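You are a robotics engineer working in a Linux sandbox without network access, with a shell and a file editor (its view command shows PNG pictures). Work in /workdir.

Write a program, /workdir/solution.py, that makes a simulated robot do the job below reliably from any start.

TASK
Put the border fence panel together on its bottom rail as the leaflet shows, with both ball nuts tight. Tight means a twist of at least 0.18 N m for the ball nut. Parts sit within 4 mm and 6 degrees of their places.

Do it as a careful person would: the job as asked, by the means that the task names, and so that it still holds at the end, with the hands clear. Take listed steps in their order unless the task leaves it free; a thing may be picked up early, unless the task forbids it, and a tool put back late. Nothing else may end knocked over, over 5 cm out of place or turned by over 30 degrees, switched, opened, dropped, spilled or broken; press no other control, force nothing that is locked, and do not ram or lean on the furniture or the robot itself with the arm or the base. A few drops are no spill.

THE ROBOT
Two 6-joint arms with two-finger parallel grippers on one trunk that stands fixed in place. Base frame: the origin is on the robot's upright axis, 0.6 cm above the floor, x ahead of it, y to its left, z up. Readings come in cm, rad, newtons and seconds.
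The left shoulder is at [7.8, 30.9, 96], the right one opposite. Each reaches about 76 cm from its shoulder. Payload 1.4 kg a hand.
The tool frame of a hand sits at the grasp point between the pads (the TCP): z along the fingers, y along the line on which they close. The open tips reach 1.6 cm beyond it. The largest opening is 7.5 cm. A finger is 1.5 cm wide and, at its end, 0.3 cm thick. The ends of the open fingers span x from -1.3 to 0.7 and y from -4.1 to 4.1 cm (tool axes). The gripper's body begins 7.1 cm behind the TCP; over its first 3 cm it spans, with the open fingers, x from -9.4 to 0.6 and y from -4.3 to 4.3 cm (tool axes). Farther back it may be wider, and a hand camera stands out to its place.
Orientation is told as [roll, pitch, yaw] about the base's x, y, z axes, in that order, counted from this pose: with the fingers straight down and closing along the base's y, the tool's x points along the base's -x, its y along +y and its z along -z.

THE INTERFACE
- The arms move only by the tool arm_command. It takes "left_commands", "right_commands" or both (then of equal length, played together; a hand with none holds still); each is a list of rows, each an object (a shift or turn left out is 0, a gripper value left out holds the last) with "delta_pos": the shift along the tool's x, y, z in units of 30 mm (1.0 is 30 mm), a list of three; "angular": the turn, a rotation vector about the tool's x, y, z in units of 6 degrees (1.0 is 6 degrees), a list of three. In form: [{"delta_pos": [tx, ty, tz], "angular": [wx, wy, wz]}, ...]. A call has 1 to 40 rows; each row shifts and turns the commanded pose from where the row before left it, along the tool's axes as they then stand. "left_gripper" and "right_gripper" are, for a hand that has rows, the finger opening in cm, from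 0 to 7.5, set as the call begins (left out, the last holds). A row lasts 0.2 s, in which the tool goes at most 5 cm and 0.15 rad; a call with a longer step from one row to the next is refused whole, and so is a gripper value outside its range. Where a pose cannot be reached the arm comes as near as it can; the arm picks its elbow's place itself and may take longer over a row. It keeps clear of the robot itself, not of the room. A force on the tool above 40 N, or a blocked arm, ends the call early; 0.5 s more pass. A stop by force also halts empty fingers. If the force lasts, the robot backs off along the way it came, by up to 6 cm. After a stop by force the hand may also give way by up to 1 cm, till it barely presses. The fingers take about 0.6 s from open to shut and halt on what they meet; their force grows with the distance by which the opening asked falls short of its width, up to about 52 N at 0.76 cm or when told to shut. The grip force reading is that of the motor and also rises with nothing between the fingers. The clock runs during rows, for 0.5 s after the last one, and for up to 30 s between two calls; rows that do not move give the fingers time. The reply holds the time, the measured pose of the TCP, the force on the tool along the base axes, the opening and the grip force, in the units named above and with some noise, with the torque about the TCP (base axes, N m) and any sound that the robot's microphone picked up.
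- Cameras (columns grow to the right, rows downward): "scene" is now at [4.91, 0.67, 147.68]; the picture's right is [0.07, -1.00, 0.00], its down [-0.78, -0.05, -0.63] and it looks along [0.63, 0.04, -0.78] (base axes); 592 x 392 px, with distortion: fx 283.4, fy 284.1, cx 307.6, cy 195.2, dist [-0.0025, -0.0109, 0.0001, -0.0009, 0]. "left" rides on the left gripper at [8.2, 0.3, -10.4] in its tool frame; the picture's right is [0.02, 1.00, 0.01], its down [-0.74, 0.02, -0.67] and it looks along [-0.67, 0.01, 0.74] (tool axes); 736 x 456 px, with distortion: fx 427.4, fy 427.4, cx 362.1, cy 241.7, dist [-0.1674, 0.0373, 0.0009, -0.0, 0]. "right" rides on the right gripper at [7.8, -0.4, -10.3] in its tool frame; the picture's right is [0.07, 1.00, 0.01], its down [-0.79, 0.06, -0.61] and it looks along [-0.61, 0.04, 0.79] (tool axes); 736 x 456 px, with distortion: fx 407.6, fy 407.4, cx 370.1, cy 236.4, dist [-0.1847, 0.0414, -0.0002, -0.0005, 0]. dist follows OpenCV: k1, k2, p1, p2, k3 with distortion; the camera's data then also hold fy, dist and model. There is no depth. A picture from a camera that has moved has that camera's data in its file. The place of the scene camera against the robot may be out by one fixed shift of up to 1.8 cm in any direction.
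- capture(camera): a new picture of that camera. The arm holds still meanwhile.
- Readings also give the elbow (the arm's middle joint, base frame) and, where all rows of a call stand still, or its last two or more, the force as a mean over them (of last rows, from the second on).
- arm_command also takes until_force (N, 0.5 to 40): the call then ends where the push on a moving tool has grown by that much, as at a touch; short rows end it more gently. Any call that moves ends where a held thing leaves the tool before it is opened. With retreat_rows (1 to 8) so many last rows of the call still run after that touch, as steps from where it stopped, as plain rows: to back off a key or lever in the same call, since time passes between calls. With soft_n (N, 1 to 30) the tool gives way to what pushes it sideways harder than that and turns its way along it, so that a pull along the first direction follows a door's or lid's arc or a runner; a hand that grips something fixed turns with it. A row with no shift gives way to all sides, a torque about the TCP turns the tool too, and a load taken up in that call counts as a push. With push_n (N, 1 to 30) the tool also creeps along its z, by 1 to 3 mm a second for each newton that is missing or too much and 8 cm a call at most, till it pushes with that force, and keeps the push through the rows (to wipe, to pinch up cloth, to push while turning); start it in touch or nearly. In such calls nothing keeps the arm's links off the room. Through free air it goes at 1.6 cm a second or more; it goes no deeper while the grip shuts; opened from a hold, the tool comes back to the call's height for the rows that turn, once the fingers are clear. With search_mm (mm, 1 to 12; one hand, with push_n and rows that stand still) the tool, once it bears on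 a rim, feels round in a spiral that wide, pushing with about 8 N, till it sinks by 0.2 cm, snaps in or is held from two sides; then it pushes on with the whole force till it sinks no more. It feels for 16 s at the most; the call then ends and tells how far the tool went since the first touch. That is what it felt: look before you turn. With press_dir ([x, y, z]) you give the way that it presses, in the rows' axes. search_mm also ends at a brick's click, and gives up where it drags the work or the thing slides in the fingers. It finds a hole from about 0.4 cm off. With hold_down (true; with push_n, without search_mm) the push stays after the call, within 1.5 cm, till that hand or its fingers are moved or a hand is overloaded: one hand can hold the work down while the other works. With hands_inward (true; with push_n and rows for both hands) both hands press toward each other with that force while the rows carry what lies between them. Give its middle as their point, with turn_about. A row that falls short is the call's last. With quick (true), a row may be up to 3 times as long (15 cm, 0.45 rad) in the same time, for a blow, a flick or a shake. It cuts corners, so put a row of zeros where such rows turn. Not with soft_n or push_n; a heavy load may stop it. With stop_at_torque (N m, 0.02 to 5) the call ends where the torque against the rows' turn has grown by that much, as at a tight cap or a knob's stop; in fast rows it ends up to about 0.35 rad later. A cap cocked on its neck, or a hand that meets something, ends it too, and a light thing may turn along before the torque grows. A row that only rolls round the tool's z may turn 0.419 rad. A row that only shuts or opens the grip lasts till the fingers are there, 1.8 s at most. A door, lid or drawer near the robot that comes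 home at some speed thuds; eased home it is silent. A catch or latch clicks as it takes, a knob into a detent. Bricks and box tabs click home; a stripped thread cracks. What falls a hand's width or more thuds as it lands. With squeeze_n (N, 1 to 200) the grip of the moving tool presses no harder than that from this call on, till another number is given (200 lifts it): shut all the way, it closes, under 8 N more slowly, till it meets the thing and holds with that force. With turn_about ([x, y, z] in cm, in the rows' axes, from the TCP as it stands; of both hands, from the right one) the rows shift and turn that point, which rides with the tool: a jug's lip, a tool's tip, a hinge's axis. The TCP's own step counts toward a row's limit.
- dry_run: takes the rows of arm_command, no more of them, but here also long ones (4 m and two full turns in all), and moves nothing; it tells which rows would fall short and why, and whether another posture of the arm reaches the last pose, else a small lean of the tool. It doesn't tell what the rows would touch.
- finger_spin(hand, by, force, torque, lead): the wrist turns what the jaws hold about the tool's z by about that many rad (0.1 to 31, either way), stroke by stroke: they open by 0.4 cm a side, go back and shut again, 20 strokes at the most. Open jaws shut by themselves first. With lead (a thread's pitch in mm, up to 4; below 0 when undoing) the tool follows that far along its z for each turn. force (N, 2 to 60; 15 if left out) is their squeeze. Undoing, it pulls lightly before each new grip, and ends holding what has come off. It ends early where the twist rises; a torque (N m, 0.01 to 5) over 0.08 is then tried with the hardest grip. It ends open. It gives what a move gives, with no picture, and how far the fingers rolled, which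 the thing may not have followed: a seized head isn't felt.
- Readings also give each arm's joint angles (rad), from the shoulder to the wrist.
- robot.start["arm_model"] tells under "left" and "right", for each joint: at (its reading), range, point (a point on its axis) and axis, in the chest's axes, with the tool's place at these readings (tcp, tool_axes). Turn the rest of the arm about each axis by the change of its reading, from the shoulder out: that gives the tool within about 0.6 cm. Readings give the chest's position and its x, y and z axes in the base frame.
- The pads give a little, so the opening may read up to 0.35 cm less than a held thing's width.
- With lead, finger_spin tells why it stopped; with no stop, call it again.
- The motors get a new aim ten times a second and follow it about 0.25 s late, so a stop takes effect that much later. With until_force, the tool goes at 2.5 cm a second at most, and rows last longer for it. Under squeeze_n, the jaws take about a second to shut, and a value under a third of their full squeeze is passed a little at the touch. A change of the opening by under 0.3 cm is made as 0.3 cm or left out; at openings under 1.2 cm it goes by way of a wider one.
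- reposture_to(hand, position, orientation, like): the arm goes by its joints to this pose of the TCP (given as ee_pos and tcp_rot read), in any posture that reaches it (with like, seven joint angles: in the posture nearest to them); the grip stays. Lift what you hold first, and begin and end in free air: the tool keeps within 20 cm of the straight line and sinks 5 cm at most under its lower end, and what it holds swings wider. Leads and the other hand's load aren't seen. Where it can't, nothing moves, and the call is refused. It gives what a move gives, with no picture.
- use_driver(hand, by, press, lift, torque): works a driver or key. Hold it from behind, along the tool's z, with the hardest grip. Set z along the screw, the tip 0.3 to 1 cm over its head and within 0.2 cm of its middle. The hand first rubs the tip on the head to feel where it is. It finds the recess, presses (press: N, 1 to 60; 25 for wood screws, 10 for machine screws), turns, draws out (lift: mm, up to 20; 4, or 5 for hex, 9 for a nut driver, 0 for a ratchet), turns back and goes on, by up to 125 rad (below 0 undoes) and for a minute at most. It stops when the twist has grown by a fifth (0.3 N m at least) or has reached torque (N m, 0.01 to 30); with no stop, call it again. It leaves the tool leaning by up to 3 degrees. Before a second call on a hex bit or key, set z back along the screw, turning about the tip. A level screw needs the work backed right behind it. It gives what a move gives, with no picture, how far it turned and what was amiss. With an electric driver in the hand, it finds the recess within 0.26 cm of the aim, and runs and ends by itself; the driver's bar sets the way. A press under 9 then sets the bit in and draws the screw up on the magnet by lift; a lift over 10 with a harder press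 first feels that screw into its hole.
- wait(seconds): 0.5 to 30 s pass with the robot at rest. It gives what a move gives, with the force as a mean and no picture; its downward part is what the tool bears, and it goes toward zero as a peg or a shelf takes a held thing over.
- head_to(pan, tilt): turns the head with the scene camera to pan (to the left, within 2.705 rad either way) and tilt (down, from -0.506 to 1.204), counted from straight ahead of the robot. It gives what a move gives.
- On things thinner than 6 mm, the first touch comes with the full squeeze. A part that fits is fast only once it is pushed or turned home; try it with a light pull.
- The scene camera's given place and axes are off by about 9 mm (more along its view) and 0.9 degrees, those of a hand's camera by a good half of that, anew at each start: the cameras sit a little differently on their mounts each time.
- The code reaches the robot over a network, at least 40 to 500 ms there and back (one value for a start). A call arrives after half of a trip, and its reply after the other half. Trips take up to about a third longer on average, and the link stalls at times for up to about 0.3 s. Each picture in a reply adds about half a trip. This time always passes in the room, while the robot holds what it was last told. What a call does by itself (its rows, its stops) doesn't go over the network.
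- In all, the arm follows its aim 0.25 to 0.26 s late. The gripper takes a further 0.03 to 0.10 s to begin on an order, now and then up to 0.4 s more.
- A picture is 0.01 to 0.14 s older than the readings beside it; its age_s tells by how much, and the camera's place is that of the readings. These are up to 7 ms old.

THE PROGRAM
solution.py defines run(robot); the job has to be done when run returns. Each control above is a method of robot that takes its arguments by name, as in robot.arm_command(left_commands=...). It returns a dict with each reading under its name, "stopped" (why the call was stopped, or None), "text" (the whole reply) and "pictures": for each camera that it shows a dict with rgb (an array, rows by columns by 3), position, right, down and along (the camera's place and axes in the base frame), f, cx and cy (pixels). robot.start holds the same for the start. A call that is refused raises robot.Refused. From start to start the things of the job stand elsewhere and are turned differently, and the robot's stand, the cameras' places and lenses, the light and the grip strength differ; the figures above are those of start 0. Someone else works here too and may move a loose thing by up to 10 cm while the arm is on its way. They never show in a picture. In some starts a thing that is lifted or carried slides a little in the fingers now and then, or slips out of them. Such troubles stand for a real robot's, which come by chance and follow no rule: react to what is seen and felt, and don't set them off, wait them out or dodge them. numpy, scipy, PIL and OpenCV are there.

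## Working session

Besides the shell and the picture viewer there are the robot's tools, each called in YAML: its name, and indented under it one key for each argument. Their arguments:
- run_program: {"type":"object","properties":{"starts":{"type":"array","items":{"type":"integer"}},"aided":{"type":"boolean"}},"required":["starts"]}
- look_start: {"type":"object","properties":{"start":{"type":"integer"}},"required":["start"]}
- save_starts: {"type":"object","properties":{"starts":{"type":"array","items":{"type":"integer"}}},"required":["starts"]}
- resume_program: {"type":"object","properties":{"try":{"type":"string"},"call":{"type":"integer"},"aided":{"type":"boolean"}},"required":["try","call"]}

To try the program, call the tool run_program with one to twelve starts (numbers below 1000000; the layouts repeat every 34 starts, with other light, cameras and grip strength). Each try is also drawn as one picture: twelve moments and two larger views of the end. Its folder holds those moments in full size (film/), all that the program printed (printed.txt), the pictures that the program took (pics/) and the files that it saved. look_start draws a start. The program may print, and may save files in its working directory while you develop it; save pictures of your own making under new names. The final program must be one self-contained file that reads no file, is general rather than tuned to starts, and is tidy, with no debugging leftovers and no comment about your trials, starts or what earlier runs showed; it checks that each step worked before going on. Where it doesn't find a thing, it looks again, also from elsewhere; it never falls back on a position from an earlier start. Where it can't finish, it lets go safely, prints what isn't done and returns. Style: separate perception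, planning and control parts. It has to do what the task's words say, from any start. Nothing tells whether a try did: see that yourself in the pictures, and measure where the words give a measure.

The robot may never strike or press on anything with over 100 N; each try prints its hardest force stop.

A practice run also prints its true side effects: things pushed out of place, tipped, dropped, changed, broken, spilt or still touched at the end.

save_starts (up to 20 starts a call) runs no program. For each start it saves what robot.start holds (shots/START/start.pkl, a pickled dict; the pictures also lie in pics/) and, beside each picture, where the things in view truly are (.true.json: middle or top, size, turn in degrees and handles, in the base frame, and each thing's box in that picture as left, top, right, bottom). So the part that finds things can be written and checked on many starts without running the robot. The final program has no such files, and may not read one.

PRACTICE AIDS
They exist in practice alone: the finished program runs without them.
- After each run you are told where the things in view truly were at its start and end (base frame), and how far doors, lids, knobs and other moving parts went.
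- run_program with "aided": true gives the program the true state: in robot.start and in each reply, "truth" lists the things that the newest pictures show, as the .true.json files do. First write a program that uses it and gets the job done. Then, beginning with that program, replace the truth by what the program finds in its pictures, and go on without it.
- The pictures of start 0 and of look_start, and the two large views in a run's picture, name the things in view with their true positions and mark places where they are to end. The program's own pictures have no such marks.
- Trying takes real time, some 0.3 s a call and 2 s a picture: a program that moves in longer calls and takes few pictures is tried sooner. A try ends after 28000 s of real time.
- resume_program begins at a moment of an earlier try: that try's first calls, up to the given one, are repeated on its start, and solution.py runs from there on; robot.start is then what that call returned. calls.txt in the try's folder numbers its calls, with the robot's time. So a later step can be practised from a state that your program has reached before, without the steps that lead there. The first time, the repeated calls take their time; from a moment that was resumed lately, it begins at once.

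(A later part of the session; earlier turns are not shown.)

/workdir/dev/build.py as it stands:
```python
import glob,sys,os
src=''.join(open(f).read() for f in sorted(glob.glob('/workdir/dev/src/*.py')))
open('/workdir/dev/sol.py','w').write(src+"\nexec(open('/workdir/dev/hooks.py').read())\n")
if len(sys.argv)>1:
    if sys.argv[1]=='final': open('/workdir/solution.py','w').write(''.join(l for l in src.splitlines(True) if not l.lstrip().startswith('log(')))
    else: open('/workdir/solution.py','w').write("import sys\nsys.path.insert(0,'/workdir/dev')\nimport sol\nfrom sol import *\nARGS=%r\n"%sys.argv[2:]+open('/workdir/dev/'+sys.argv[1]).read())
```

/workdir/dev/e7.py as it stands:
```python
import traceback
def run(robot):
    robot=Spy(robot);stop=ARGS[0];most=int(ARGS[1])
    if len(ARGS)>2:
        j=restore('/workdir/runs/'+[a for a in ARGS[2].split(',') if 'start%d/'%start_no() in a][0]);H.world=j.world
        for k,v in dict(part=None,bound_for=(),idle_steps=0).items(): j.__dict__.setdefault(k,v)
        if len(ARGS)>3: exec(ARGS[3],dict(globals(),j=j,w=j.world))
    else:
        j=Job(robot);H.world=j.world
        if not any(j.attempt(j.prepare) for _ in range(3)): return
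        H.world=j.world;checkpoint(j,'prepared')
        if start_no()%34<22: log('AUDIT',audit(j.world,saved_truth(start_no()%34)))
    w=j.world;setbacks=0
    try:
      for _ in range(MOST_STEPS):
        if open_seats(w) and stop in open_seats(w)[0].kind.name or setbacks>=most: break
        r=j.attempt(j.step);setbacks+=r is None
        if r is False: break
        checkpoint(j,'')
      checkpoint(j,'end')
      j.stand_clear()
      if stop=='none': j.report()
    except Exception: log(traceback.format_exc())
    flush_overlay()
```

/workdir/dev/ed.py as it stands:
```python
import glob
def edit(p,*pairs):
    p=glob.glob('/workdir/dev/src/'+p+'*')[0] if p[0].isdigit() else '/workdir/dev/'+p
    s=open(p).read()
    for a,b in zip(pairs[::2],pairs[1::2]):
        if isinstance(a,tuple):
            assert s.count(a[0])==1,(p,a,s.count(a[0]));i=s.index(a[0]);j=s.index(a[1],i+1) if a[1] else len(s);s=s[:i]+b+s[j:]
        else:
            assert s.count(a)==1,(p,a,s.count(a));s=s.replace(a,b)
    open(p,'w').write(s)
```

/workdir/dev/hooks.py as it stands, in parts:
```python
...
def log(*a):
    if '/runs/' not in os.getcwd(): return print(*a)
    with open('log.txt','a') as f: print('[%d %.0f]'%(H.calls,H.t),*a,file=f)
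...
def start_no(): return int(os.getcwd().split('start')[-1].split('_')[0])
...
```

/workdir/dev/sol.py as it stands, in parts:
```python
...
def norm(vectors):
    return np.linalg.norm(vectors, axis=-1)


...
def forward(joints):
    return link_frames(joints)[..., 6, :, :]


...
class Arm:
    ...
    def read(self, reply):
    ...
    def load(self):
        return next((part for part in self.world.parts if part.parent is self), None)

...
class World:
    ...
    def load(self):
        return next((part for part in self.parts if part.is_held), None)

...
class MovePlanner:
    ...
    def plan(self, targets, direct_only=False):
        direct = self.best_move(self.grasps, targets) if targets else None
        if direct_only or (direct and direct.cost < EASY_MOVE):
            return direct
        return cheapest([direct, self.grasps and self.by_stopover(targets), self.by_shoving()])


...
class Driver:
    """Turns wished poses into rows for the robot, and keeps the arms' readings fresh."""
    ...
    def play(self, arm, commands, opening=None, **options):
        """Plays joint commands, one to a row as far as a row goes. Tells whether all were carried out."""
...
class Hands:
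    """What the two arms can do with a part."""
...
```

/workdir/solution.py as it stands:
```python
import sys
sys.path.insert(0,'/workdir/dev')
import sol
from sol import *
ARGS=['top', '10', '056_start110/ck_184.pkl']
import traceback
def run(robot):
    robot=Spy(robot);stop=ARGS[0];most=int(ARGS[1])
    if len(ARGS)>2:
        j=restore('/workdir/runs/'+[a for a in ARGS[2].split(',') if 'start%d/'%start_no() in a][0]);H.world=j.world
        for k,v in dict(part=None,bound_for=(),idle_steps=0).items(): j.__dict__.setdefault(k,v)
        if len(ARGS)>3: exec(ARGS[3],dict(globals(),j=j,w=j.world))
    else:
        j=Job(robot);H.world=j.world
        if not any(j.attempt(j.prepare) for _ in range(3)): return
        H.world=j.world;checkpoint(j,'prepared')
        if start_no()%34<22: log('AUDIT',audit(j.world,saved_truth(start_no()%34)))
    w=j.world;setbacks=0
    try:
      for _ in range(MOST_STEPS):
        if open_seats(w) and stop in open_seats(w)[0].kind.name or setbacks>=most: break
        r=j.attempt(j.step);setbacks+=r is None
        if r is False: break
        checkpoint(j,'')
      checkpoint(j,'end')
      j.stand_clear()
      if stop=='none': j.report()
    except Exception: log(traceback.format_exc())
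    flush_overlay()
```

```bash
cd /workdir/dev; grep -E "MOVE|SETBACK|PUT|PANEL|!!" ../runs/057_start110/log.txt | cut -c1-200 | head -22; sed -n 1,162p src/50_plan.py
```

```text
[209 587] MOVE plain picket left [45.97 34.5  85.82] cost 0.0 hold [ 0.   -0.26 14.84] tilt 40 open 2.8 -8.4
[221 607] MOVE plain picket left [45.18 34.33 92.84] cost 0.0 hold [ 0.   -0.44 14.93] tilt 40 open 2.4 -8.4
[240 634] PUT plain picket (-8.4, np.float64(0.59)) true [-8.5  -0.06 10.95] yaw 1 tilt 0 | believed [-8.45 -0.16 10.95] yaw -0.5 lean 0.2
[241 634] MOVE plain picket left [42.24 42.77 79.36] cost 1.9 hold [-0.4   0.   18.87] tilt 94 open 2.8 8.4
[252 654] MOVE plain picket left [42.7  42.79 86.32] cost 0.6 hold [-0.28  0.01 19.24] tilt 93 open 2.4 8.4
[253 661] SETBACK the left arm finds no way
[253 661] MOVE plain picket left [42.7  42.79 86.33] cost 0.6 hold [-0.28  0.01 19.24] tilt 93 open 2.4 8.4
[253 661] SETBACK the left arm finds no way
[253 661] MOVE plain picket left [42.7  42.79 86.33] cost 0.6 hold [-0.28  0.01 19.24] tilt 93 open 2.4 8.4
[277 711] PUT plain picket (8.4, np.float64(0.99)) true [ 8.39 -0.02 10.95] yaw -1 tilt 180 | believed [ 8.31 -0.05 10.66] yaw -0.0 lean 0.8
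[278 711] MOVE twisted picket left [45.47 40.5  86.82] cost 0.0 hold [-0.   -0.15 17.82] tilt 22 open 2.8 -2.8
[291 734] MOVE twisted picket left [45.36 40.43 94.22] cost 0.0 hold [-0.   -0.09 17.67] tilt 22 open 2.4 -2.8
[306 754] PUT twisted picket (-2.8, np.float64(0.14)) true [-2.83  0.01 12.01] yaw 0 tilt 0 | believed [-2.79 -0.01 11.98] yaw 0.1 lean 0.3
[307 754] MOVE twisted picket left [44.97 46.53 86.8 ] cost 0.0 hold [-0.   -0.22 17.79] tilt 34 open 2.8 2.8
[319 773] MOVE twisted picket left [44.78 46.56 94.22] cost 0.0 hold [-0.01 -0.26 17.65] tilt 35 open 2.4 2.8
[338 801] PUT twisted picket (2.8, np.float64(0.81)) true [ 2.73  0.01 12.01] yaw 0 tilt 0 | believed [ 2.79 -0.08 11.98] yaw -0.4 lean 0.9
[339 801] MOVE end post left [35.75 38.54 85.01] cost 0.0 hold [-0.   -0.26 13.81] tilt 40 open 3.7 -14.0
[350 819] MOVE end post left [35.59 38.67 92.34] cost 0.0 hold [ 0.01 -0.28 13.74] tilt 40 open 3.2 -14.0
[364 841] PUT end post (-14.0, np.float64(0.24)) true [-14.06  -0.06  10.28] yaw 0 tilt 0 | believed [-13.97  -0.05  10.22] yaw -1.9 lean 0.1
[365 841] MOVE end post left [35.03 46.86 85.02] cost 0.1 hold [-0.   -0.29 13.79] tilt 46 open 3.7 14.0
[377 859] MOVE end post left [34.46 46.84 92.07] cost 0.1 hold [-0.01  0.12 14.01] tilt 47 open 3.2 14.0
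[399 900] PUT end post (14.0, np.float64(0.14)) true [13.97  0.07 10.28] yaw 0 tilt 0 | believed [13.98  0.02 10.24] yaw 0.6 lean 0.4


# =============================================================================
# Planning: room to move, and paths through it
# =============================================================================

JOINT_LEVERS = np.array([55, 50, 40, 25, 22, 12])
TRAVEL_MARGIN = 2.4


def cargo_spheres(kind, size, in_tool):
    """Rows of x, y, z and radius that cover a part which has this pose in the tool."""
    spheres = []
    for low, high in kind.shape.boxes * size:
        half = (high - low) / 2
        radius = 0.95 * norm(np.sort(half)[:2])
        reach = np.eye(3)[half.argmax()] * max(half.max() - 0.7 * radius, 0)
        for share in np.linspace(-1, 1, int(1.5 * norm(reach) / radius) + 2):
            spheres.append((*apply(in_tool, (low + high) / 2 + share * reach), radius))
    return np.array(spheres)


class Room:
    """What one arm has to keep clear of, now or when some more seats are filled.
    Each box has a factor on the margin that it needs. Till all pickets have been seen, their whole row is shunned."""

    def __init__(self, world, arm, without=(), partner=True, filled=()):
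        self.arm = arm
        boxes = [(np.eye(4), (-50, -150, 0), (200, 150, world.bench), 0.35)]
        boxes += [(np.eye(4), low, high, 1.5) for low, high in ROBOT_BODY.boxes]
        small_parts = [part for part in world.of_kind(*SMALL_KINDS) if part.certainty]
        boxes += [(world.table.pose, *box, 0.5) for box in world.cloth_boxes(small_parts)]
        for seat in filled:
            boxes += [(world.on_rail(seat.x, seat.z), *box, 1.0) for box in seat.kind.shape.boxes * world.size]
        if arm and not world.has_seen_pickets:
            boxes += [(rack.pose, (-11, RACK_DEPTH - 4, 0), (11, RACK_DEPTH + 4, 22), 1.0) for rack in world.of_kind(RACK)]
        for part in world.parts:
            if part not in without and part.parent is not arm:
                for low, high in part.shape.boxes * part.size:
                    is_support = part.kind is BOTTOM_RAIL or (part.kind in (RACK, BOARD) and low[2] == 0)
                    boxes.append((part.pose, low, high, 0.35 if is_support else 1.0))
        frames, lows, highs, cares = (np.array(column, np.float32) for column in zip(*boxes))
        to_local = inverse(frames @ shift(*(lows + highs).T / 2)).astype(np.float32)
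        self.to_local, self.halves, self.cares = to_local[:, :3], (highs - lows)[..., None] / 2, cares[:, None]
        self.is_flat = (highs - lows)[:, :2].min(axis=1) > 12
        self.balls = np.array([(6, 30 * side, z, 6.0) for side in SIDES.values() for z in (88, 94)])
        if partner:
            self.add_arm(world.other(arm))

    def add_arm(self, arm, lowered=0):
        self.balls = np.r_[self.balls, np.column_stack(arm.spheres(arm.joints, arm.opening)) - (0, 0, lowered, 0)]

    def box_distances(self, points):
        """Rows: boxes. Columns: points."""
        local = self.to_local @ np.vstack([points.T, np.ones(len(points))]).astype(np.float32)
        outside = np.maximum(np.abs(local, out=local) - self.halves, 0, out=local)
        return np.sqrt(np.einsum("bin,bin->bn", outside, outside))

    def gaps(self, points, radii, least_care=0.0):
        """The clearance of each sphere, divided by the factor of what is nearest."""
        to_boxes = (self.box_distances(points) - radii) / np.maximum(self.cares, least_care)
        to_balls = (cdist(points, self.balls[:, :3]) - self.balls[:, 3]).min(axis=1) - radii
        return np.minimum(to_boxes.min(axis=0), to_balls / 2)

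    def ease(self, joints, opening, cargo=None, travelling=False):
        """For each row of joint angles, the clearance as a share of the margin that is wanted."""
        if len(joints) > 60:
            return np.concatenate([self.ease(some, opening, cargo, travelling) for some in np.array_split(joints, 2)])
        centres, radii = self.arm.spheres(joints, opening, cargo)
        first = len(LINK_SPHERES)
        gaps = self.gaps(centres.reshape(-1, 3), np.tile(radii, len(joints)), 0.8 * travelling).reshape(len(joints), -1)
        own = (norm(centres[:, first:, None] - centres[:, None, :4]) - radii[:4]).min(axis=2) - radii[first:]
        gaps[:, first:] = np.minimum(gaps[:, first:], own)
        if travelling:
            return np.minimum(gaps[:, 2:].min(axis=1) / TRAVEL_MARGIN, 0.15 + self.leeway(joints, opening) / 2)
        wanted = np.minimum(0.4 + 0.08 * norm(centres[0] - self.arm.links(joints[0])[6, :3, 3]) - 0.04 * opening, 2.0)
        return np.minimum((gaps / wanted)[:, 2:].min(axis=1), self.leeway(joints, opening) / 2)

    def leeway(self, joints, opening):
        """How much nearer to its plate the robot lets the hand come, which it judges by its own readings."""
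        spheres, (low, high) = guard_spheres(opening, self.arm.camera.local), ROBOT_BODY.boxes[0]
        centres = (self.arm.nominal_foot @ forward(joints)[:, None] @ shift(*spheres[:, :3].T))[..., :3, 3]
        return (norm(np.maximum(low - centres, centres - high).clip(min=0)) - spheres[:, 3]).min(axis=1)


class PathFinder:
    """Bidirectional random trees in joint space. Long parts are carried nearly level."""

    def __init__(self, world, arm, goal, demand=1.0):
        self.arm, self.room, self.demand = arm, Room(world, arm), demand
        self.ends = np.array([arm.joints, goal])
        self.cargo = self.upright = None
        if arm.load:
            in_tool = arm.load.local
            self.cargo = cargo_spheres(arm.load.kind, world.size, in_tool)
            if arm.load.kind in (*BARS, TOP_RAIL):
                self.upright = in_tool[:3, 2]
                self.most_lean = self.leans(self.ends).max() + 0.4
        self.end_ease = self.room.ease(self.ends, arm.opening, self.cargo, True)
        self.least_room = min(0.03, self.arm.joint_room(self.ends).min() - 0.001)

    def leans(self, joints):
        return np.arccos(np.clip(self.arm.links(joints)[:, 6, 2, :3] @ self.upright, -1, 1))

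    def allows(self, joints):
        good = self.arm.joint_room(joints) >= self.least_room
        if self.upright is not None:
            good &= self.leans(joints) < self.most_lean
        if good.any():
            from_ends = norm((joints[good, None] - self.ends) * JOINT_LEVERS)
            needed = np.minimum(1, (self.end_ease - 0.1 + 0.05 * self.demand * from_ends).min(axis=1))
            ease = self.room.ease(joints[good], self.arm.opening, self.cargo, True)
            good[good] = ease >= np.minimum(needed, needed * self.demand)
        return good

    def advance(self, start, goal):
        """The farthest allowed point on the straight way, and whether that is the goal."""
        way = np.linspace(start, goal, int(norm((goal - start) * JOINT_LEVERS) / 1.5) + 3)
        for first in range(1, len(way), 15):
            good = self.allows(way[first:first + 15])
            if not good.all():
                return way[max(first + good.argmin() - 2, 0)], False
        return goal, True

    def shorten(self, path):
        for _ in range(2):
            rest = [point for a, b in zip(path, path[1:]) for point in np.linspace(a, b, 4)[1:]]
            path = path[:1]
            while rest:
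                index = next((k for k in range(len(rest) - 1, 0, -1) if self.advance(path[-1], rest[k])[1]), 0)
                path, rest = path + [rest[index]], rest[index + 1:]
            path.reverse()
        return path

    def samples(self):
        """Joint angles to steer for: first straight up and back from either end, then anywhere round the direct way."""
        (start, goal), random = self.ends, np.random.default_rng()
        ups, backs = np.repeat([(3, 4), (5, 0), (0, 5), (9, 6)], 2, axis=0).T
        escapes = self.arm.solve(shift(z=ups) @ self.arm.links(self.ends)[:, 6:] @ shift(z=-backs))
        direct = start + random.uniform(-0.2, 1.2, (1500, 1)).clip(0, 1) * (goal - start)
        detours = random.normal(0, 1, direct.shape) * random.uniform(3, 22, (len(direct), 1)) / JOINT_LEVERS
        return np.r_[escapes.reshape(-1, 6), direct + detours]

    def find(self):
        """Joint angles from the present ones to the goal, or None."""
        start, goal = self.ends
        if self.advance(start, goal)[1]:
            return [start, goal]
        trees = [[[start]], [[goal]]]
        batches = (batch[self.allows(batch)] for batch in np.array_split(self.samples(), 30))
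        for count, sample in enumerate(itertools.islice(itertools.chain.from_iterable(batches), 200)):
            for tree in trees[::-1 if count % 2 else 1]:
                branch = min(tree, key=lambda each: norm((each[-1] - sample) * JOINT_LEVERS))
                sample, joined = self.advance(branch[-1], sample)
                tree.append(branch + [sample])
            if joined:
                return self.shorten(trees[0][-1] + trees[1][-1][-2::-1])
        return None


def plan_path(world, arm, goal):
    return PathFinder(world, arm, goal).find() or PathFinder(world, arm, goal, 0.5).find()
```

```bash
cd /workdir/dev; export OMP_NUM_THREADS=1; python3 - <<'E'
from ed import edit
edit('50','[(3, 4), (5, 0), (0, 5), (9, 6)]','[(3, 4), (5, 0), (0, 5), (9, 6), (13, 0)]')
E
python3 build.py; python3 - <<'E'
from sol import *
import glob,re
for d in sorted(glob.glob('/workdir/runs/0[345]*_start*/log.txt')):
    L=open(d).read().split('\n');J={}
    if not os.path.exists(d[:-7]+'joints.txt'): continue
    rows=[l.split() for l in open(d[:-7]+'joints.txt')]
    for i,l in enumerate(L):
        if 'left the tool' in l and any('not in the fingers' in x for x in L[i:i+4]):
            c=int(l[1:].split()[0]);k=[n for n,r in enumerate(rows) if int(r[0])==c]
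            if not k: continue
            k=k[0];r=rows[k];k0=k
            while k0>0 and (rows[k0-1][3]==r[3] or rows[k0-1][2]!=r[2]): k0-=1
            while rows[k0][2]!=r[2]: k0+=1
            p=lambda r:forward(np.array(r[5:11],float))[:3,3]
            print(d.split('/')[3],r[3],'t+%.0f'%(float(r[1])-float(rows[k0][1])),'calls',c-int(rows[k0][0]),'moved',(p(r)-p(rows[k0])).round(0),'thud' in l)
E
```

```text
036_start13 picket_shoe t+0 calls 0 moved [0. 0. 0.] False
042_start17 picket_shoe t+0 calls 0 moved [0. 0. 0.] False
042_start17 punched_top_rail t+4 calls 3 moved [ 5.  8. 15.] True
042_start17 punched_top_rail t+3 calls 3 moved [1. 1. 5.] False
042_start17 punched_top_rail t+0 calls 0 moved [0. 0. 0.] False
042_start47 picket_shoe t+0 calls 0 moved [0. 0. 0.] False
044_start38 punched_top_rail t+3 calls 3 moved [2. 1. 6.] False
046_start55 picket_shoe t+0 calls 0 moved [0. 0. 0.] False
048_start27 ball_nut t+0 calls 0 moved [0. 0. 0.] False
048_start28 picket_shoe t+5 calls 3 moved [  6. -11.   3.] False
048_start29 picket_shoe t+0 calls 0 moved [0. 0. 0.] False
048_start29 picket_shoe t+0 calls 0 moved [0. 0. 0.] False
048_start29 picket_shoe t+8 calls 4 moved [ 2. -9. 13.] False
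052_start62 plain_picket t+0 calls 0 moved [0. 0. 0.] False
052_start62 ball_nut t+0 calls 0 moved [0. 0. 0.] False
052_start63 end_post t+3 calls 1 moved [ 0. -0.  6.] False
052_start63 ball_nut t+0 calls 0 moved [0. 0. 0.] False
052_start63 ball_nut t+0 calls 0 moved [0. 0. 0.] False
056_start110 plain_picket t+7 calls 4 moved [  6. -11.  14.] True
056_start116 ball_nut t+0 calls 0 moved [0. 0. 0.] False
056_start96 picket_shoe t+4 calls 3 moved [  7. -11.   4.] False
056_start97 picket_shoe t+0 calls 0 moved [0. 0. 0.] False
```

```bash
cd /workdir/dev; cat > e17.py <<'E'
# practice drops on top of e7
exec(open('/workdir/dev/e7.py').read())
_run=run
def run(robot):
    rnd=np.random.default_rng(start_no());seen={};plan={'picket':rnd.integers(4),'post':rnd.integers(3),'rail':rnd.integers(2),'nut':rnd.integers(4),'finial':rnd.integers(6),'shoe':rnd.integers(10)}
    _f=Driver.follow;_b=Hands.bring;state=dict(drop=False)
    def bring(s,arm,tool):
        k=arm.load.kind.name.split()[-1];n=seen[k]=seen.get(k,-1)+1;state['drop']=n==plan[k]
        try: return _b(s,arm,tool)
        finally: state['drop']=False
    def follow(s,arm,way,*a,**k):
        if not(state['drop'] and arm.load): return _f(s,arm,way,*a,**k)
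        state['drop']=False;P=forward(np.array(way))[:,:3,3];far=rnd.uniform(3,14);n=max(1,int(np.logical_and.accumulate(norm(P-P[0])<far).sum()))
        _f(s,arm,way[:n]);log('!! PRACTICE DROP',arm.load.kind.name,arm.load.centre)
        s.play(arm,[arm.command]*3,arm.opening+.8);s.play(arm,[arm.command]*5,0);return False
    Hands.bring=bring;Driver.follow=follow
    _run(robot)
E
python3 build.py e17.py none 22
```

```text
(no output)
```

run_program:
  starts: [104,106,107,108,109,112,114,117,118,119,120,121]
  aided: true

```text
start 104: the program ran to its end; ended at 1503 s after 525 calls; force stops 0; side effects: none; picture: runs/058_start104/film.png
truly, at the start (base frame, cm): bottom rail middle [48.8, -15.4, 75.7], turned -120.0 degrees; picket shoe middle [59.1, 28.2, 75.6], turned -39.0 degrees; plain picket middle [78.9, 14.8, 84.7], turned 61.0 degrees; bud finial middle [47.3, -37.9, 77.7], turned 44.0 degrees; picket shoe middle [51.9, 21.2, 74.7], turned 94.0 degrees; twisted picket middle [76.0, 9.6, 85.7], turned 147.0 degrees; bud finial middle [39.2, -57.0, 77.7], turned 110.0 degrees; picket shoe middle [72.0, -11.7, 74.7], turned 138.0 degrees; twisted picket middle [73.2, 4.4, 85.7], turned 156.0 degrees; bud finial middle [33.3, -42.5, 77.7], turned -128.0 degrees; picket shoe middle [71.9, 23.3, 75.6], turned 146.0 degrees; plain picket middle [70.3, -0.8, 84.7], turned -33.0 degrees; bud finial middle [38.9, -2.2, 76.9], turned -110.0 degrees; end post middle [68.1, 15.3, 83.9], turned -121.0 degrees; end post middle [64.1, 8.1, 83.9], turned 61.0 degrees; punched top rail middle [37.1, -35.3, 76.2], turned -33.0 degrees
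truly, at the end (base frame, cm): bottom rail middle [48.8, -15.4, 75.7], turned -120.0 degrees; picket shoe middle [50.3, -12.9, 78.4], turned -30.0 degrees; plain picket middle [44.5, -22.8, 85.0], turned 60.0 degrees; bud finial middle [47.3, -37.9, 77.7], turned 44.0 degrees; picket shoe middle [53.2, -8.0, 78.4], turned 60.0 degrees; twisted picket middle [72.9, 14.2, 75.5], turned -27.0 degrees; bud finial middle [39.2, -57.0, 77.7], turned 110.0 degrees; picket shoe middle [44.4, -22.8, 78.4], turned 60.0 degrees; twisted picket middle [50.3, -12.9, 86.0], turned 150.0 degrees; bud finial middle [33.3, -42.5, 77.7], turned -128.0 degrees; picket shoe middle [47.5, -17.8, 78.4], turned 150.0 degrees; plain picket middle [53.2, -8.0, 85.0], turned -30.0 degrees; bud finial middle [38.9, -2.2, 76.9], turned -110.0 degrees; end post middle [41.6, -27.7, 84.2], turned -121.0 degrees; end post middle [56.1, -3.1, 84.2], turned 60.0 degrees; punched top rail middle [37.1, -35.3, 76.2], turned -33.0 degrees
Setback: the picket shoe is not in the fingers.
Setback: the twisted picket is not in the fingers.
Not done: the twisted picket at +3 cm is not in place; the punched top rail at +0 cm is not in place; the ball nut at -14 cm is not in place; the ball nut at +14 cm is not in place; the bud finial at -8 cm is not in place; the bud finial at +8 cm is not in place; the bud finial at -3 cm is not in place; the bud finial at +3 cm is not in place.

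start 106: the program ran to its end; ended at 2027 s after 798 calls; force stops 0; side effects: none; picture: runs/058_start106/film.png
truly, at the start (base frame, cm): bottom rail middle [40.2, 8.5, 75.3], turned -66.0 degrees; picket shoe middle [24.8, 23.6, 74.4], turned -32.0 degrees; plain picket middle [40.5, 48.6, 83.7], turned 92.0 degrees; bud finial middle [41.0, -41.2, 76.5], turned 43.0 degrees; picket shoe middle [47.9, 46.7, 74.4], turned 66.0 degrees; twisted picket middle [43.4, 41.6, 84.6], turned 11.0 degrees; bud finial middle [25.9, -29.4, 77.3], turned 123.0 degrees; picket shoe middle [25.1, 11.9, 74.4], turned -68.0 degrees; twisted picket middle [41.8, 37.7, 84.6], turned 2.0 degrees; bud finial middle [37.3, -26.7, 77.3], turned 33.0 degrees; picket shoe middle [25.1, 50.0, 75.3], turned -109.0 degrees; plain picket middle [42.4, 32.3, 83.7], turned 97.0 degrees; bud finial middle [66.6, -33.0, 76.5], turned 91.0 degrees; end post middle [32.1, 43.2, 83.0], turned 98.0 degrees; end post middle [33.0, 35.7, 83.0], turned -175.0 degrees; punched top rail middle [38.6, -15.9, 76.0], turned 0.0 degrees
truly, at the end (base frame, cm): 
Setback: the picket shoe is not in the fingers.
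Setback: the twisted picket is not in the fingers.
Setback: the punched top rail is not in the fingers.
Not done: the punched top rail at +0 cm is not in place; the ball nut at -14 cm is not in place; the ball nut at +14 cm is not in place; the bud finial at -8 cm is not in place; the bud finial at +8 cm is not in place; the bud finial at -3 cm is not in place; the bud finial at +3 cm is not in place.

start 107: the program ran to its end; ended at 1508 s after 679 calls; force stops 0; side effects: none; picture: runs/058_start107/film.png
truly, at the start (base frame, cm): bottom rail middle [39.8, -3.2, 76.2], turned -98.0 degrees; picket shoe middle [33.3, 29.1, 76.1], turned 12.0 degrees; plain picket middle [57.5, 33.9, 84.9], turned -20.0 degrees; bud finial middle [54.9, -20.4, 77.4], turned -100.0 degrees; picket shoe middle [60.1, 4.7, 75.2], turned 114.0 degrees; twisted picket middle [56.0, 28.3, 85.9], turned -101.0 degrees; bud finial middle [31.2, -38.9, 78.2], turned 174.0 degrees; picket shoe middle [49.5, 48.2, 75.2], turned -22.0 degrees; twisted picket middle [54.6, 22.7, 85.9], turned 75.0 degrees; bud finial middle [38.1, -35.0, 78.2], turned -138.0 degrees; picket shoe middle [59.7, 11.0, 75.2], turned -174.0 degrees; plain picket middle [53.1, 17.2, 84.9], turned -15.0 degrees; bud finial middle [38.2, -46.7, 78.2], turned 133.0 degrees; end post middle [47.2, 31.7, 84.2], turned -14.0 degrees; end post middle [45.2, 24.1, 84.2], turned 75.0 degrees; punched top rail middle [40.1, -29.3, 76.8], turned 162.0 degrees
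truly, at the end (base frame, cm): bottom rail middle [39.8, -3.2, 76.2], turned -98.0 degrees; picket shoe middle [40.2, -0.5, 78.8], turned 82.0 degrees; plain picket middle [38.6, -11.5, 85.2], turned 81.0 degrees; bud finial middle [54.9, -20.4, 77.4], turned -100.0 degrees; picket shoe middle [34.0, -11.8, 75.2], turned 115.0 degrees; twisted picket middle [40.2, -0.5, 86.2], turned -98.0 degrees; bud finial middle [31.2, -38.9, 78.2], turned 174.0 degrees; picket shoe middle [40.9, 5.0, 78.8], turned -8.0 degrees; twisted picket middle [39.4, -6.0, 86.2], turned 82.0 degrees; bud finial middle [38.1, -35.0, 78.2], turned -138.0 degrees; picket shoe middle [39.4, -6.0, 78.8], turned 172.0 degrees; plain picket middle [41.0, 5.0, 85.2], turned -8.0 degrees; bud finial middle [38.2, -46.7, 78.2], turned 133.0 degrees; end post middle [42.2, 17.1, 76.3], turned 86.0 degrees; end post middle [41.8, 10.5, 84.5], turned 82.0 degrees; punched top rail middle [40.1, -29.3, 76.8], turned 162.0 degrees
Setback: the plain picket is not in the fingers.
Setback: the end post is not in the fingers.
Not done: the end post at +14 cm is not in place; the punched top rail at +0 cm is not in place; the ball nut at -14 cm is not in place; the ball nut at +14 cm is not in place; the bud finial at -8 cm is not in place; the bud finial at +8 cm is not in place; the bud finial at -3 cm is not in place; the bud finial at +3 cm is not in place.

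start 108: the program ran to its end; ended at 2923 s after 1348 calls; force stops 0; side effects: none; picture: runs/058_start108/film.png
truly, at the start (base frame, cm): bottom rail middle [46.8, -0.5, 76.4], turned -92.0 degrees; picket shoe middle [49.0, 18.5, 76.0], turned -108.0 degrees; plain picket middle [50.0, 41.8, 85.5], turned -2.0 degrees; bud finial middle [49.9, -18.7, 77.6], turned 88.0 degrees; picket shoe middle [42.3, 23.4, 76.3], turned 111.0 degrees; twisted picket middle [50.4, 35.9, 86.5], turned 8.0 degrees; bud finial middle [55.9, -30.7, 78.5], turned 8.0 degrees; picket shoe middle [43.6, 42.8, 76.3], turned -155.0 degrees; twisted picket middle [50.7, 29.9, 86.5], turned -89.0 degrees; bud finial middle [40.8, -31.2, 78.5], turned -60.0 degrees; picket shoe middle [54.4, 34.4, 76.3], turned 93.0 degrees; plain picket middle [51.1, 24.0, 85.5], turned 4.0 degrees; bud finial middle [34.7, -8.5, 77.6], turned 177.0 degrees; end post middle [40.6, 36.4, 84.7], turned 5.0 degrees; end post middle [41.1, 28.2, 84.7], turned 95.0 degrees; punched top rail middle [44.7, -23.7, 76.9], turned -6.0 degrees
truly, at the end (base frame, cm): bottom rail middle [46.8, -0.5, 76.4], turned -92.0 degrees; picket shoe middle [46.5, -9.2, 79.1], turned 88.0 degrees; plain picket middle [46.6, -9.1, 85.8], turned -92.0 degrees; bud finial middle [46.7, -3.4, 99.2], turned 89.0 degrees; picket shoe middle [46.9, 2.3, 79.1], turned -92.0 degrees; twisted picket middle [46.7, -3.4, 86.8], turned -2.0 degrees; bud finial middle [46.6, -9.2, 97.2], turned -2.0 degrees; picket shoe middle [47.1, 8.0, 79.1], turned -92.0 degrees; twisted picket middle [46.9, 2.3, 86.8], turned -92.0 degrees; bud finial middle [47.1, 8.1, 97.2], turned -92.0 degrees; picket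 shoe middle [46.8, -3.4, 79.1], turned -2.0 degrees; plain picket middle [47.1, 8.1, 85.8], turned -2.0 degrees; bud finial middle [46.9, 2.3, 99.2], turned 0.0 degrees; end post middle [47.3, 13.8, 85.0], turned -3.0 degrees; end post middle [46.4, -14.9, 85.0], turned -3.0 degrees; punched top rail middle [46.9, -0.6, 92.6], turned 88.0 degrees
Setback: the picket shoe is not in the fingers.
Setback: the picket shoe is not in the fingers.
Setback: the picket shoe is not in the fingers.
Setback: the picket shoe did not come along.
Setback: the plain picket is not in the fingers.
Setback: the end post is not in the fingers.
Setback: the ball nut is not in the fingers.
Setback: the bud finial is not in the fingers.
The panel is together and both ball nuts are tight.

start 109: the program ran to its end; ended at 1891 s after 1018 calls; force stops 0; side effects: none; picture: runs/058_start109/film.png
truly, at the start (base frame, cm): bottom rail middle [46.5, -5.5, 76.7], turned -90.0 degrees; picket shoe middle [47.4, 43.9, 75.8], turned 54.0 degrees; plain picket middle [50.0, 35.7, 85.2], turned 103.0 degrees; bud finial middle [53.9, -34.4, 78.8], turned -46.0 degrees; picket shoe middle [44.8, 55.9, 75.8], turned -17.0 degrees; twisted picket middle [52.8, 30.4, 86.2], turned -176.0 degrees; bud finial middle [28.9, -37.6, 78.8], turned 132.0 degrees; picket shoe middle [73.1, 37.2, 75.8], turned -85.0 degrees; twisted picket middle [50.5, 26.3, 86.2], turned 12.0 degrees; bud finial middle [37.6, -35.7, 78.8], turned 120.0 degrees; picket shoe middle [26.5, 2.5, 75.8], turned -156.0 degrees; plain picket middle [53.2, 19.2, 85.2], turned 98.0 degrees; bud finial middle [48.6, -51.4, 78.8], turned -86.0 degrees; end post middle [43.7, 31.1, 84.5], turned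 92.0 degrees; end post middle [44.0, 23.4, 84.5], turned 92.0 degrees; punched top rail middle [42.6, -26.7, 77.6], turned -12.0 degrees
truly, at the end (base frame, cm): bottom rail middle [46.5, -5.5, 76.7], turned -90.0 degrees; picket shoe middle [46.5, -2.9, 79.3], turned 0.0 degrees; plain picket middle [46.5, 2.5, 85.5], turned 90.0 degrees; bud finial middle [46.5, -2.8, 98.1], turned 0.0 degrees; picket shoe middle [46.5, -8.2, 79.3], turned -90.0 degrees; twisted picket middle [46.5, -2.8, 86.5], turned 180.0 degrees; bud finial middle [46.4, -8.2, 98.1], turned 90.0 degrees; picket shoe middle [46.4, -13.6, 79.3], turned 180.0 degrees; twisted picket middle [46.5, -8.2, 86.5], turned -90.0 degrees; bud finial middle [46.4, -13.5, 96.2], turned 90.0 degrees; picket shoe middle [46.5, 2.5, 79.3], turned -90.0 degrees; plain picket middle [46.4, -13.6, 85.5], turned 90.0 degrees; bud finial middle [46.5, 2.5, 96.2], turned -90.0 degrees; end post middle [46.4, -19.0, 84.8], turned 89.0 degrees; end post middle [46.5, 7.9, 84.8], turned -2.0 degrees; punched top rail middle [46.5, -5.6, 91.9], turned 90.0 degrees
Setback: the picket shoe is not to be seen where it was.
Setback: the plain picket does not come up.
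Setback: the twisted picket is not in the fingers.
Setback: the end post is not in the fingers.
Setback: the punched top rail is not in the fingers.
Setback: the bud finial is not in the fingers.
The panel is together and both ball nuts are tight.

start 112: the program ran to its end; ended at 827 s after 406 calls; force stops 0; side effects: none; picture: runs/058_start112/film.png
truly, at the start (base frame, cm): bottom rail middle [47.9, 2.4, 76.2], turned -89.0 degrees; picket shoe middle [37.4, 56.6, 75.3], turned 130.0 degrees; plain picket middle [47.4, 45.6, 85.2], turned 100.0 degrees; bud finial middle [38.1, -7.0, 77.4], turned 83.0 degrees; picket shoe middle [46.5, 22.3, 75.9], turned 93.0 degrees; twisted picket middle [48.4, 39.8, 86.2], turned 100.0 degrees; bud finial middle [69.6, -30.1, 77.4], turned -10.0 degrees; picket shoe middle [62.9, 27.6, 75.3], turned -65.0 degrees; twisted picket middle [49.4, 34.0, 86.2], turned 9.0 degrees; bud finial middle [45.5, -29.7, 78.3], turned -56.0 degrees; picket shoe middle [27.4, 9.9, 75.3], turned -82.0 degrees; plain picket middle [50.5, 28.2, 85.2], turned -164.0 degrees; bud finial middle [59.6, -40.3, 78.3], turned 110.0 degrees; end post middle [38.7, 39.2, 84.4], turned 100.0 degrees; end post middle [40.1, 31.2, 84.4], turned 100.0 degrees; punched top rail middle [47.4, -21.0, 76.5], turned 19.0 degrees
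truly, at the end (base frame, cm): bottom rail middle [47.9, 2.4, 76.2], turned -89.0 degrees; picket shoe middle [47.7, 10.9, 78.9], turned 90.0 degrees; plain picket middle [48.0, -6.2, 85.5], turned 90.0 degrees; bud finial middle [38.1, -7.0, 77.4], turned 83.0 degrees; picket shoe middle [47.9, -6.2, 78.9], turned 90.0 degrees; twisted picket middle [47.8, 5.2, 86.5], turned 91.0 degrees; bud finial middle [69.6, -30.1, 77.4], turned -10.0 degrees; picket shoe middle [47.9, -0.5, 78.9], turned -89.0 degrees; twisted picket middle [47.9, -0.5, 86.5], turned 1.0 degrees; bud finial middle [45.5, -29.7, 78.3], turned -56.0 degrees; picket shoe middle [47.8, 5.2, 78.9], turned 1.0 degrees; plain picket middle [47.7, 10.9, 85.5], turned -180.0 degrees; bud finial middle [59.6, -40.3, 78.3], turned 110.0 degrees; end post middle [55.4, 40.2, 77.6], turned 92.0 degrees; end post middle [47.7, 16.6, 84.7], turned 92.0 degrees; punched top rail middle [47.4, -21.0, 76.5], turned 19.0 degrees
Setback: the picket shoe is not to be seen where it was.
Setback: the plain picket is not in the fingers.
Setback: the end post is not in the fingers.
Not done: the end post at +14 cm is not in place; the punched top rail at +0 cm is not in place; the ball nut at -14 cm is not in place; the ball nut at +14 cm is not in place; the bud finial at -8 cm is not in place; the bud finial at +8 cm is not in place; the bud finial at -3 cm is not in place; the bud finial at +3 cm is not in place.

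start 114: the program ran to its end; ended at 3617 s after 1142 calls; force stops 0; side effects: fence ball0 on the floor; picture: runs/058_start114/film.png
truly, at the start (base frame, cm): bottom rail middle [46.8, -10.6, 76.2], turned -99.0 degrees; picket shoe middle [37.3, -1.4, 75.2], turned 117.0 degrees; plain picket middle [60.6, 29.4, 85.3], turned 84.0 degrees; bud finial middle [31.5, -15.1, 77.4], turned 165.0 degrees; picket shoe middle [51.2, 49.5, 75.2], turned -159.0 degrees; twisted picket middle [60.0, 23.4, 86.3], turned 79.0 degrees; bud finial middle [35.2, -50.3, 78.4], turned -179.0 degrees; picket shoe middle [43.5, 14.8, 76.1], turned 156.0 degrees; twisted picket middle [59.4, 17.5, 86.3], turned -94.0 degrees; bud finial middle [40.1, -41.0, 78.4], turned 86.0 degrees; picket shoe middle [30.2, -6.0, 75.2], turned -124.0 degrees; plain picket middle [58.8, 11.6, 85.3], turned -2.0 degrees; end post middle [50.4, 25.5, 84.5], turned -97.0 degrees; end post middle [49.6, 17.3, 84.5], turned -3.0 degrees; punched top rail middle [45.5, -35.3, 77.0], turned 155.0 degrees; ball nut middle [29.2, -55.7, 75.8], turned 91.0 degrees
truly, at the end (base frame, cm): bottom rail middle [46.8, -10.6, 76.2], turned -99.0 degrees; picket shoe middle [46.4, -13.4, 78.9], turned 81.0 degrees; plain picket middle [48.2, -2.0, 85.6], turned 81.0 degrees; bud finial middle [31.5, -15.1, 77.4], turned 165.0 degrees; picket shoe middle [48.2, -2.0, 78.9], turned 171.0 degrees; twisted picket middle [47.3, -7.7, 86.6], turned 81.0 degrees; bud finial middle [35.2, -50.3, 78.4], turned -179.0 degrees; picket shoe middle [45.5, -19.2, 78.9], turned 172.0 degrees; twisted picket middle [46.4, -13.4, 86.6], turned -99.0 degrees; bud finial middle [40.1, -41.0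, 78.4], turned 86.0 degrees; picket shoe middle [47.3, -7.7, 78.9], turned 171.0 degrees; plain picket middle [45.5, -19.1, 85.6], turned -98.0 degrees; bud finial middle [47.2, -29.5, 75.4], turned 109.0 degrees; end post middle [49.1, 3.6, 84.8], turned -101.0 degrees; end post middle [44.6, -24.8, 84.8], turned -9.0 degrees; punched top rail middle [46.8, -10.6, 92.4], turned -99.0 degrees
Setback: the plain picket is not in the fingers.
Setback: the twisted picket does not go in.
Setback: the ball nut is not in the fingers.
Not done: the ball nut at +14 cm is not in place; the bud finial at -8 cm is not in place; the bud finial at +8 cm is not in place; the bud finial at -3 cm is not in place; the bud finial at +3 cm is not in place.

start 117: the program ran to its end; ended at 2985 s after 862 calls; force stops 0; side effects: fence shoe0 on the floor; picture: runs/058_start117/film.png
truly, at the start (base frame, cm): bottom rail middle [45.9, 3.1, 75.5], turned -82.0 degrees; picket shoe middle [23.6, 35.6, 74.6], turned -5.0 degrees; plain picket middle [48.6, 44.2, 83.7], turned -89.0 degrees; bud finial middle [51.8, -14.6, 76.6], turned 38.0 degrees; picket shoe middle [34.1, 16.0, 74.6], turned 6.0 degrees; twisted picket middle [48.4, 38.8, 84.7], turned 91.0 degrees; bud finial middle [38.0, -38.1, 77.5], turned -46.0 degrees; picket shoe middle [27.9, 45.8, 75.4], turned -84.0 degrees; twisted picket middle [45.5, 33.3, 84.7], turned -118.0 degrees; bud finial middle [49.0, -27.3, 77.5], turned 169.0 degrees; picket shoe middle [41.3, 47.5, 75.4], turned -151.0 degrees; plain picket middle [48.1, 27.9, 83.7], turned 174.0 degrees; bud finial middle [44.3, -28.7, 77.5], turned 12.0 degrees; end post middle [39.6, 40.1, 83.0], turned 88.0 degrees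; end post middle [39.4, 32.6, 83.0], turned -1.0 degrees; punched top rail middle [50.3, -21.2, 75.9], turned 167.0 degrees
truly, at the end (base frame, cm): bottom rail middle [45.9, 3.1, 75.5], turned -82.0 degrees; plain picket middle [54.7, 35.1, 74.3], turned 5.0 degrees; bud finial middle [51.8, -14.6, 76.6], turned 38.0 degrees; picket shoe middle [44.9, 10.9, 77.9], turned 8.0 degrees; twisted picket middle [46.3, 0.5, 85.0], turned 98.0 degrees; bud finial middle [38.0, -38.1, 77.5], turned -46.0 degrees; picket shoe middle [45.6, 5.7, 77.9], turned -172.0 degrees; twisted picket middle [45.6, 5.7, 85.0], turned -82.0 degrees; bud finial middle [49.0, -27.3, 77.5], turned 169.0 degrees; picket shoe middle [46.3, 0.5, 77.9], turned -82.0 degrees; plain picket middle [44.9, 10.9, 84.0], turned -172.0 degrees; bud finial middle [44.3, -28.7, 77.5], turned 12.0 degrees; end post middle [39.6, 40.1, 83.0], turned 88.0 degrees; end post middle [44.2, 16.1, 83.3], turned 8.0 degrees; punched top rail middle [50.3, -21.2, 75.9], turned 167.0 degrees; ball nut middle [54.8, -32.6, 76.0], turned 154.0 degrees
Setback: the picket shoe is not in the fingers.
Setback: the plain picket is not in the fingers.
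Setback: the twisted picket is not to be seen where it was.
Not done: the picket shoe at +8 cm is not in place; the plain picket at +8 cm is not in place; the end post at +14 cm is not in place; the punched top rail at +0 cm is not in place; the ball nut at -14 cm is not in place; the ball nut at +14 cm is not in place; the bud finial at -8 cm is not in place; the bud finial at +8 cm is not in place; the bud finial at -3 cm is not in place; the bud finial at +3 cm is not in place.

start 118: the program ran to its end; ended at 1888 s after 901 calls; force stops 0; side effects: none; picture: runs/058_start118/film.png
truly, at the start (base frame, cm): bottom rail middle [37.7, -2.8, 76.2], turned -90.0 degrees; picket shoe middle [36.9, 49.5, 75.3], turned -152.0 degrees; plain picket middle [46.4, 36.9, 84.9], turned 92.0 degrees; bud finial middle [37.7, -49.2, 78.3], turned -138.0 degrees; picket shoe middle [25.1, 34.3, 76.1], turned -12.0 degrees; twisted picket middle [46.7, 31.2, 85.9], turned 4.0 degrees; bud finial middle [24.3, -54.6, 77.4], turned 127.0 degrees; picket shoe middle [22.6, 49.2, 75.3], turned 160.0 degrees; twisted picket middle [46.9, 25.5, 85.9], turned 92.0 degrees; bud finial middle [41.6, -35.1, 78.3], turned -121.0 degrees; picket shoe middle [64.6, 30.9, 75.3], turned 61.0 degrees; plain picket middle [47.1, 19.8, 84.9], turned 92.0 degrees; bud finial middle [44.3, -48.2, 78.3], turned 167.0 degrees; end post middle [37.3, 31.9, 84.2], turned 92.0 degrees; end post middle [37.6, 24.1, 84.2], turned -88.0 degrees; punched top rail middle [39.8, -28.2, 76.9], turned 9.0 degrees
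truly, at the end (base frame, cm): bottom rail middle [37.7, -2.8, 76.2], turned -90.0 degrees; picket shoe middle [37.7, 5.5, 78.8], turned -179.0 degrees; plain picket middle [37.7, 5.5, 85.2], turned 90.0 degrees; bud finial middle [37.8, -11.1, 96.2], turned -90.0 degrees; picket shoe middle [37.7, -5.6, 78.8], turned -90.0 degrees; twisted picket middle [37.7, -5.6, 86.2], turned -90.0 degrees; bud finial middle [37.7, 0.0, 98.1], turned -90.0 degrees; picket shoe middle [37.7, 0.0, 78.8], turned -179.0 degrees; twisted picket middle [37.7, 0.0, 86.2], turned 90.0 degrees; bud finial middle [37.8, -5.6, 98.1], turned 90.0 degrees; picket shoe middle [37.8, -11.1, 78.8], turned 1.0 degrees; plain picket middle [37.8, -11.1, 85.2], turned 0.0 degrees; bud finial middle [37.6, 5.5, 96.2], turned -90.0 degrees; end post middle [37.8, -16.6, 84.5], turned 89.0 degrees; end post middle [37.7, 11.0, 84.5], turned 179.0 degrees; punched top rail middle [37.7, -2.8, 91.7], turned 90.0 degrees
Setback: the bottom rail is not to be seen where it was.
Setback: the picket shoe is not in the fingers.
Setback: the plain picket is not in the fingers.
Setback: the bud finial is not in the fingers.
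The panel is together and both ball nuts are tight.

start 119: the program ran to its end; ended at 2102 s after 908 calls; force stops 0; side effects: none; picture: runs/058_start119/film.png
truly, at the start (base frame, cm): bottom rail middle [40.8, 29.5, 75.7], turned -75.0 degrees; picket shoe middle [26.9, 76.1, 74.8], turned 8.0 degrees; plain picket middle [38.0, 67.5, 84.1], turned -164.0 degrees; bud finial middle [22.7, 26.9, 76.9], turned 7.0 degrees; picket shoe middle [27.3, 66.2, 75.7], turned 114.0 degrees; twisted picket middle [39.1, 62.1, 85.1], turned 13.0 degrees; bud finial middle [50.9, 11.8, 76.9], turned -71.0 degrees; picket shoe middle [35.8, 59.7, 75.7], turned -57.0 degrees; twisted picket middle [40.2, 56.7, 85.1], turned -72.0 degrees; bud finial middle [40.8, -8.7, 77.7], turned -11.0 degrees; picket shoe middle [32.2, 67.3, 75.7], turned -11.0 degrees; plain picket middle [41.4, 51.3, 84.1], turned -74.0 degrees; bud finial middle [55.4, -14.0, 77.7], turned 156.0 degrees; end post middle [30.1, 61.3, 83.4], turned 102.0 degrees; end post middle [31.6, 53.8, 83.4], turned 102.0 degrees; punched top rail middle [42.4, -2.3, 76.1], turned 164.0 degrees
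truly, at the end (base frame, cm): bottom rail middle [40.8, 29.5, 75.7], turned -75.0 degrees; picket shoe middle [38.8, 37.2, 78.3], turned 15.0 degrees; plain picket middle [42.8, 21.8, 84.4], turned 14.0 degrees; bud finial middle [29.9, 26.2, 75.0], turned -3.0 degrees; picket shoe middle [40.2, 32.0, 78.3], turned 15.0 degrees; twisted picket middle [41.5, 26.9, 85.4], turned 15.0 degrees; bud finial middle [42.8, 21.8, 95.0], turned -75.0 degrees; picket shoe middle [42.9, 21.7, 78.3], turned -75.0 degrees; twisted picket middle [40.2, 32.1, 85.4], turned -75.0 degrees; bud finial middle [38.8, 37.2, 95.0], turned 15.0 degrees; picket shoe middle [41.5, 26.9, 78.3], turned 105.0 degrees; plain picket middle [38.8, 37.2, 84.4], turned -75.0 degrees; bud finial middle [40.2, 32.1, 96.9], turned -164.0 degrees; end post middle [44.2, 16.7, 83.7], turned 14.0 degrees; end post middle [37.5, 42.3, 83.7], turned 13.0 degrees; punched top rail middle [40.8, 29.6, 90.7], turned 104.0 degrees
Setback: the plain picket is not in the fingers.
Setback: the end post is not in the fingers.
Setback: the bud finial is not in the fingers.
Not done: the bud finial at +3 cm is not in place.

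start 120: the program ran to its end; ended at 1646 s after 601 calls; force stops 0; side effects: none; picture: runs/058_start120/film.png
truly, at the start (base frame, cm): bottom rail middle [46.0, -10.5, 76.2], turned -109.0 degrees; picket shoe middle [44.2, 31.5, 76.2], turned -61.0 degrees; plain picket middle [55.3, 29.1, 84.8], turned -12.0 degrees; bud finial middle [44.1, -53.5, 78.3], turned -153.0 degrees; picket shoe middle [40.9, 43.1, 75.3], turned 151.0 degrees; twisted picket middle [54.4, 23.6, 85.8], turned 85.0 degrees; picket shoe middle [31.0, -0.4, 75.3], turned -37.0 degrees; twisted picket middle [53.6, 18.0, 85.8], turned 166.0 degrees; bud finial middle [37.1, -40.4, 78.3], turned -22.0 degrees; picket shoe middle [49.0, 8.8, 76.2], turned 113.0 degrees; plain picket middle [52.8, 12.4, 84.8], turned 166.0 degrees; bud finial middle [27.6, -16.4, 77.4], turned -24.0 degrees; end post middle [45.4, 26.0, 84.1], turned 81.0 degrees; end post middle [44.3, 18.3, 84.1], turned -101.0 degrees; punched top rail middle [40.2, -34.1, 77.1], turned -2.0 degrees; ball nut middle [52.3, -57.4, 75.9], turned -62.0 degrees
truly, at the end (base frame, cm): bottom rail middle [46.0, -10.5, 76.2], turned -109.0 degrees; picket shoe middle [45.1, -13.1, 78.8], turned -18.0 degrees; plain picket middle [48.6, -2.7, 85.1], turned -18.0 degrees; bud finial middle [44.1, -53.5, 78.3], turned -153.0 degrees; picket shoe middle [46.8, -7.9, 78.8], turned 161.0 degrees; twisted picket middle [46.9, -7.9, 86.1], turned 71.0 degrees; bud finial middle [63.0, -45.6, 77.4], turned 152.0 degrees; picket shoe middle [48.6, -2.7, 78.8], turned -108.0 degrees; twisted picket middle [45.1, -13.0, 86.1], turned 162.0 degrees; bud finial middle [37.1, -40.4, 78.3], turned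 -22.0 degrees; picket shoe middle [43.4, -18.4, 78.8], turned 70.0 degrees; plain picket middle [59.6, 12.4, 75.1], turned -17.0 degrees; bud finial middle [27.6, -16.4, 77.4], turned -24.0 degrees; end post middle [50.3, 2.4, 84.4], turned 71.0 degrees; end post middle [41.6, -23.4, 84.4], turned 161.0 degrees; punched top rail middle [40.2, -34.1, 77.1], turned -2.0 degrees
Setback: the picket shoe is not to be seen where it was.
Setback: the picket shoe is not in the fingers.
Setback: the plain picket is not in the fingers.
Not done: the plain picket at +8 cm is not in place; the punched top rail at +0 cm is not in place; the ball nut at -14 cm is not in place; the ball nut at +14 cm is not in place; the bud finial at -8 cm is not in place; the bud finial at +8 cm is not in place; the bud finial at -3 cm is not in place; the bud finial at +3 cm is not in place.

start 121: the program ran to its end; ended at 2392 s after 1061 calls; force stops 0; side effects: none; picture: runs/058_start121/film.png
truly, at the start (base frame, cm): bottom rail middle [48.5, 18.1, 75.3], turned -74.0 degrees; picket shoe middle [20.7, 53.2, 75.2], turned 18.0 degrees; plain picket middle [41.2, 60.8, 84.6], turned 109.0 degrees; bud finial middle [74.6, -21.6, 76.6], turned -77.0 degrees; picket shoe middle [47.6, 55.3, 75.2], turned -110.0 degrees; twisted picket middle [43.2, 55.0, 85.7], turned 14.0 degrees; bud finial middle [57.5, -24.5, 77.5], turned 40.0 degrees; picket shoe middle [50.5, 69.3, 74.3], turned 102.0 degrees; twisted picket middle [45.2, 49.2, 85.7], turned -66.0 degrees; bud finial middle [46.8, -13.5, 77.5], turned 87.0 degrees; picket shoe middle [21.6, 44.1, 75.2], turned 104.0 degrees; plain picket middle [47.2, 43.4, 84.6], turned 109.0 degrees; bud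 finial middle [32.5, -18.9, 76.6], turned -73.0 degrees; end post middle [33.3, 52.8, 83.9], turned -74.0 degrees; end post middle [36.1, 44.8, 83.9], turned 109.0 degrees; punched top rail middle [47.4, -7.4, 75.7], turned -178.0 degrees
truly, at the end (base frame, cm): bottom rail middle [48.5, 18.1, 75.3], turned -74.0 degrees; picket shoe middle [46.1, 26.6, 78.1], turned 16.0 degrees; plain picket middle [50.9, 9.6, 85.0], turned 16.0 degrees; bud finial middle [49.3, 15.2, 98.8], turned 16.0 degrees; picket shoe middle [50.9, 9.5, 78.1], turned 106.0 degrees; twisted picket middle [49.3, 15.2, 86.0], turned 16.0 degrees; bud finial middle [47.7, 21.0, 98.8], turned -163.0 degrees; picket shoe middle [47.7, 21.0, 78.1], turned 107.0 degrees; twisted picket middle [47.7, 21.0, 86.0], turned -74.0 degrees; bud finial middle [46.1, 26.6, 96.7], turned 106.0 degrees; picket shoe middle [49.3, 15.2, 78.1], turned 16.0 degrees; plain picket middle [46.0, 26.6, 85.0], turned 106.0 degrees; bud finial middle [50.9, 9.6, 96.7], turned -163.0 degrees; end post middle [52.6, 3.8, 84.2], turned -165.0 degrees; end post middle [44.4, 32.3, 84.2], turned 105.0 degrees; punched top rail middle [48.5, 18.1, 92.0], turned 106.0 degrees
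Setback: the plain picket is not in the fingers.
Setback: the end post is not in the fingers.
Setback: the punched top rail is not in the fingers.
Setback: the ball nut points another way.
Setback: the ball nut is not in the fingers.
Setback: the bud finial is not in the fingers.
The panel is together and both ball nuts are tight.
```

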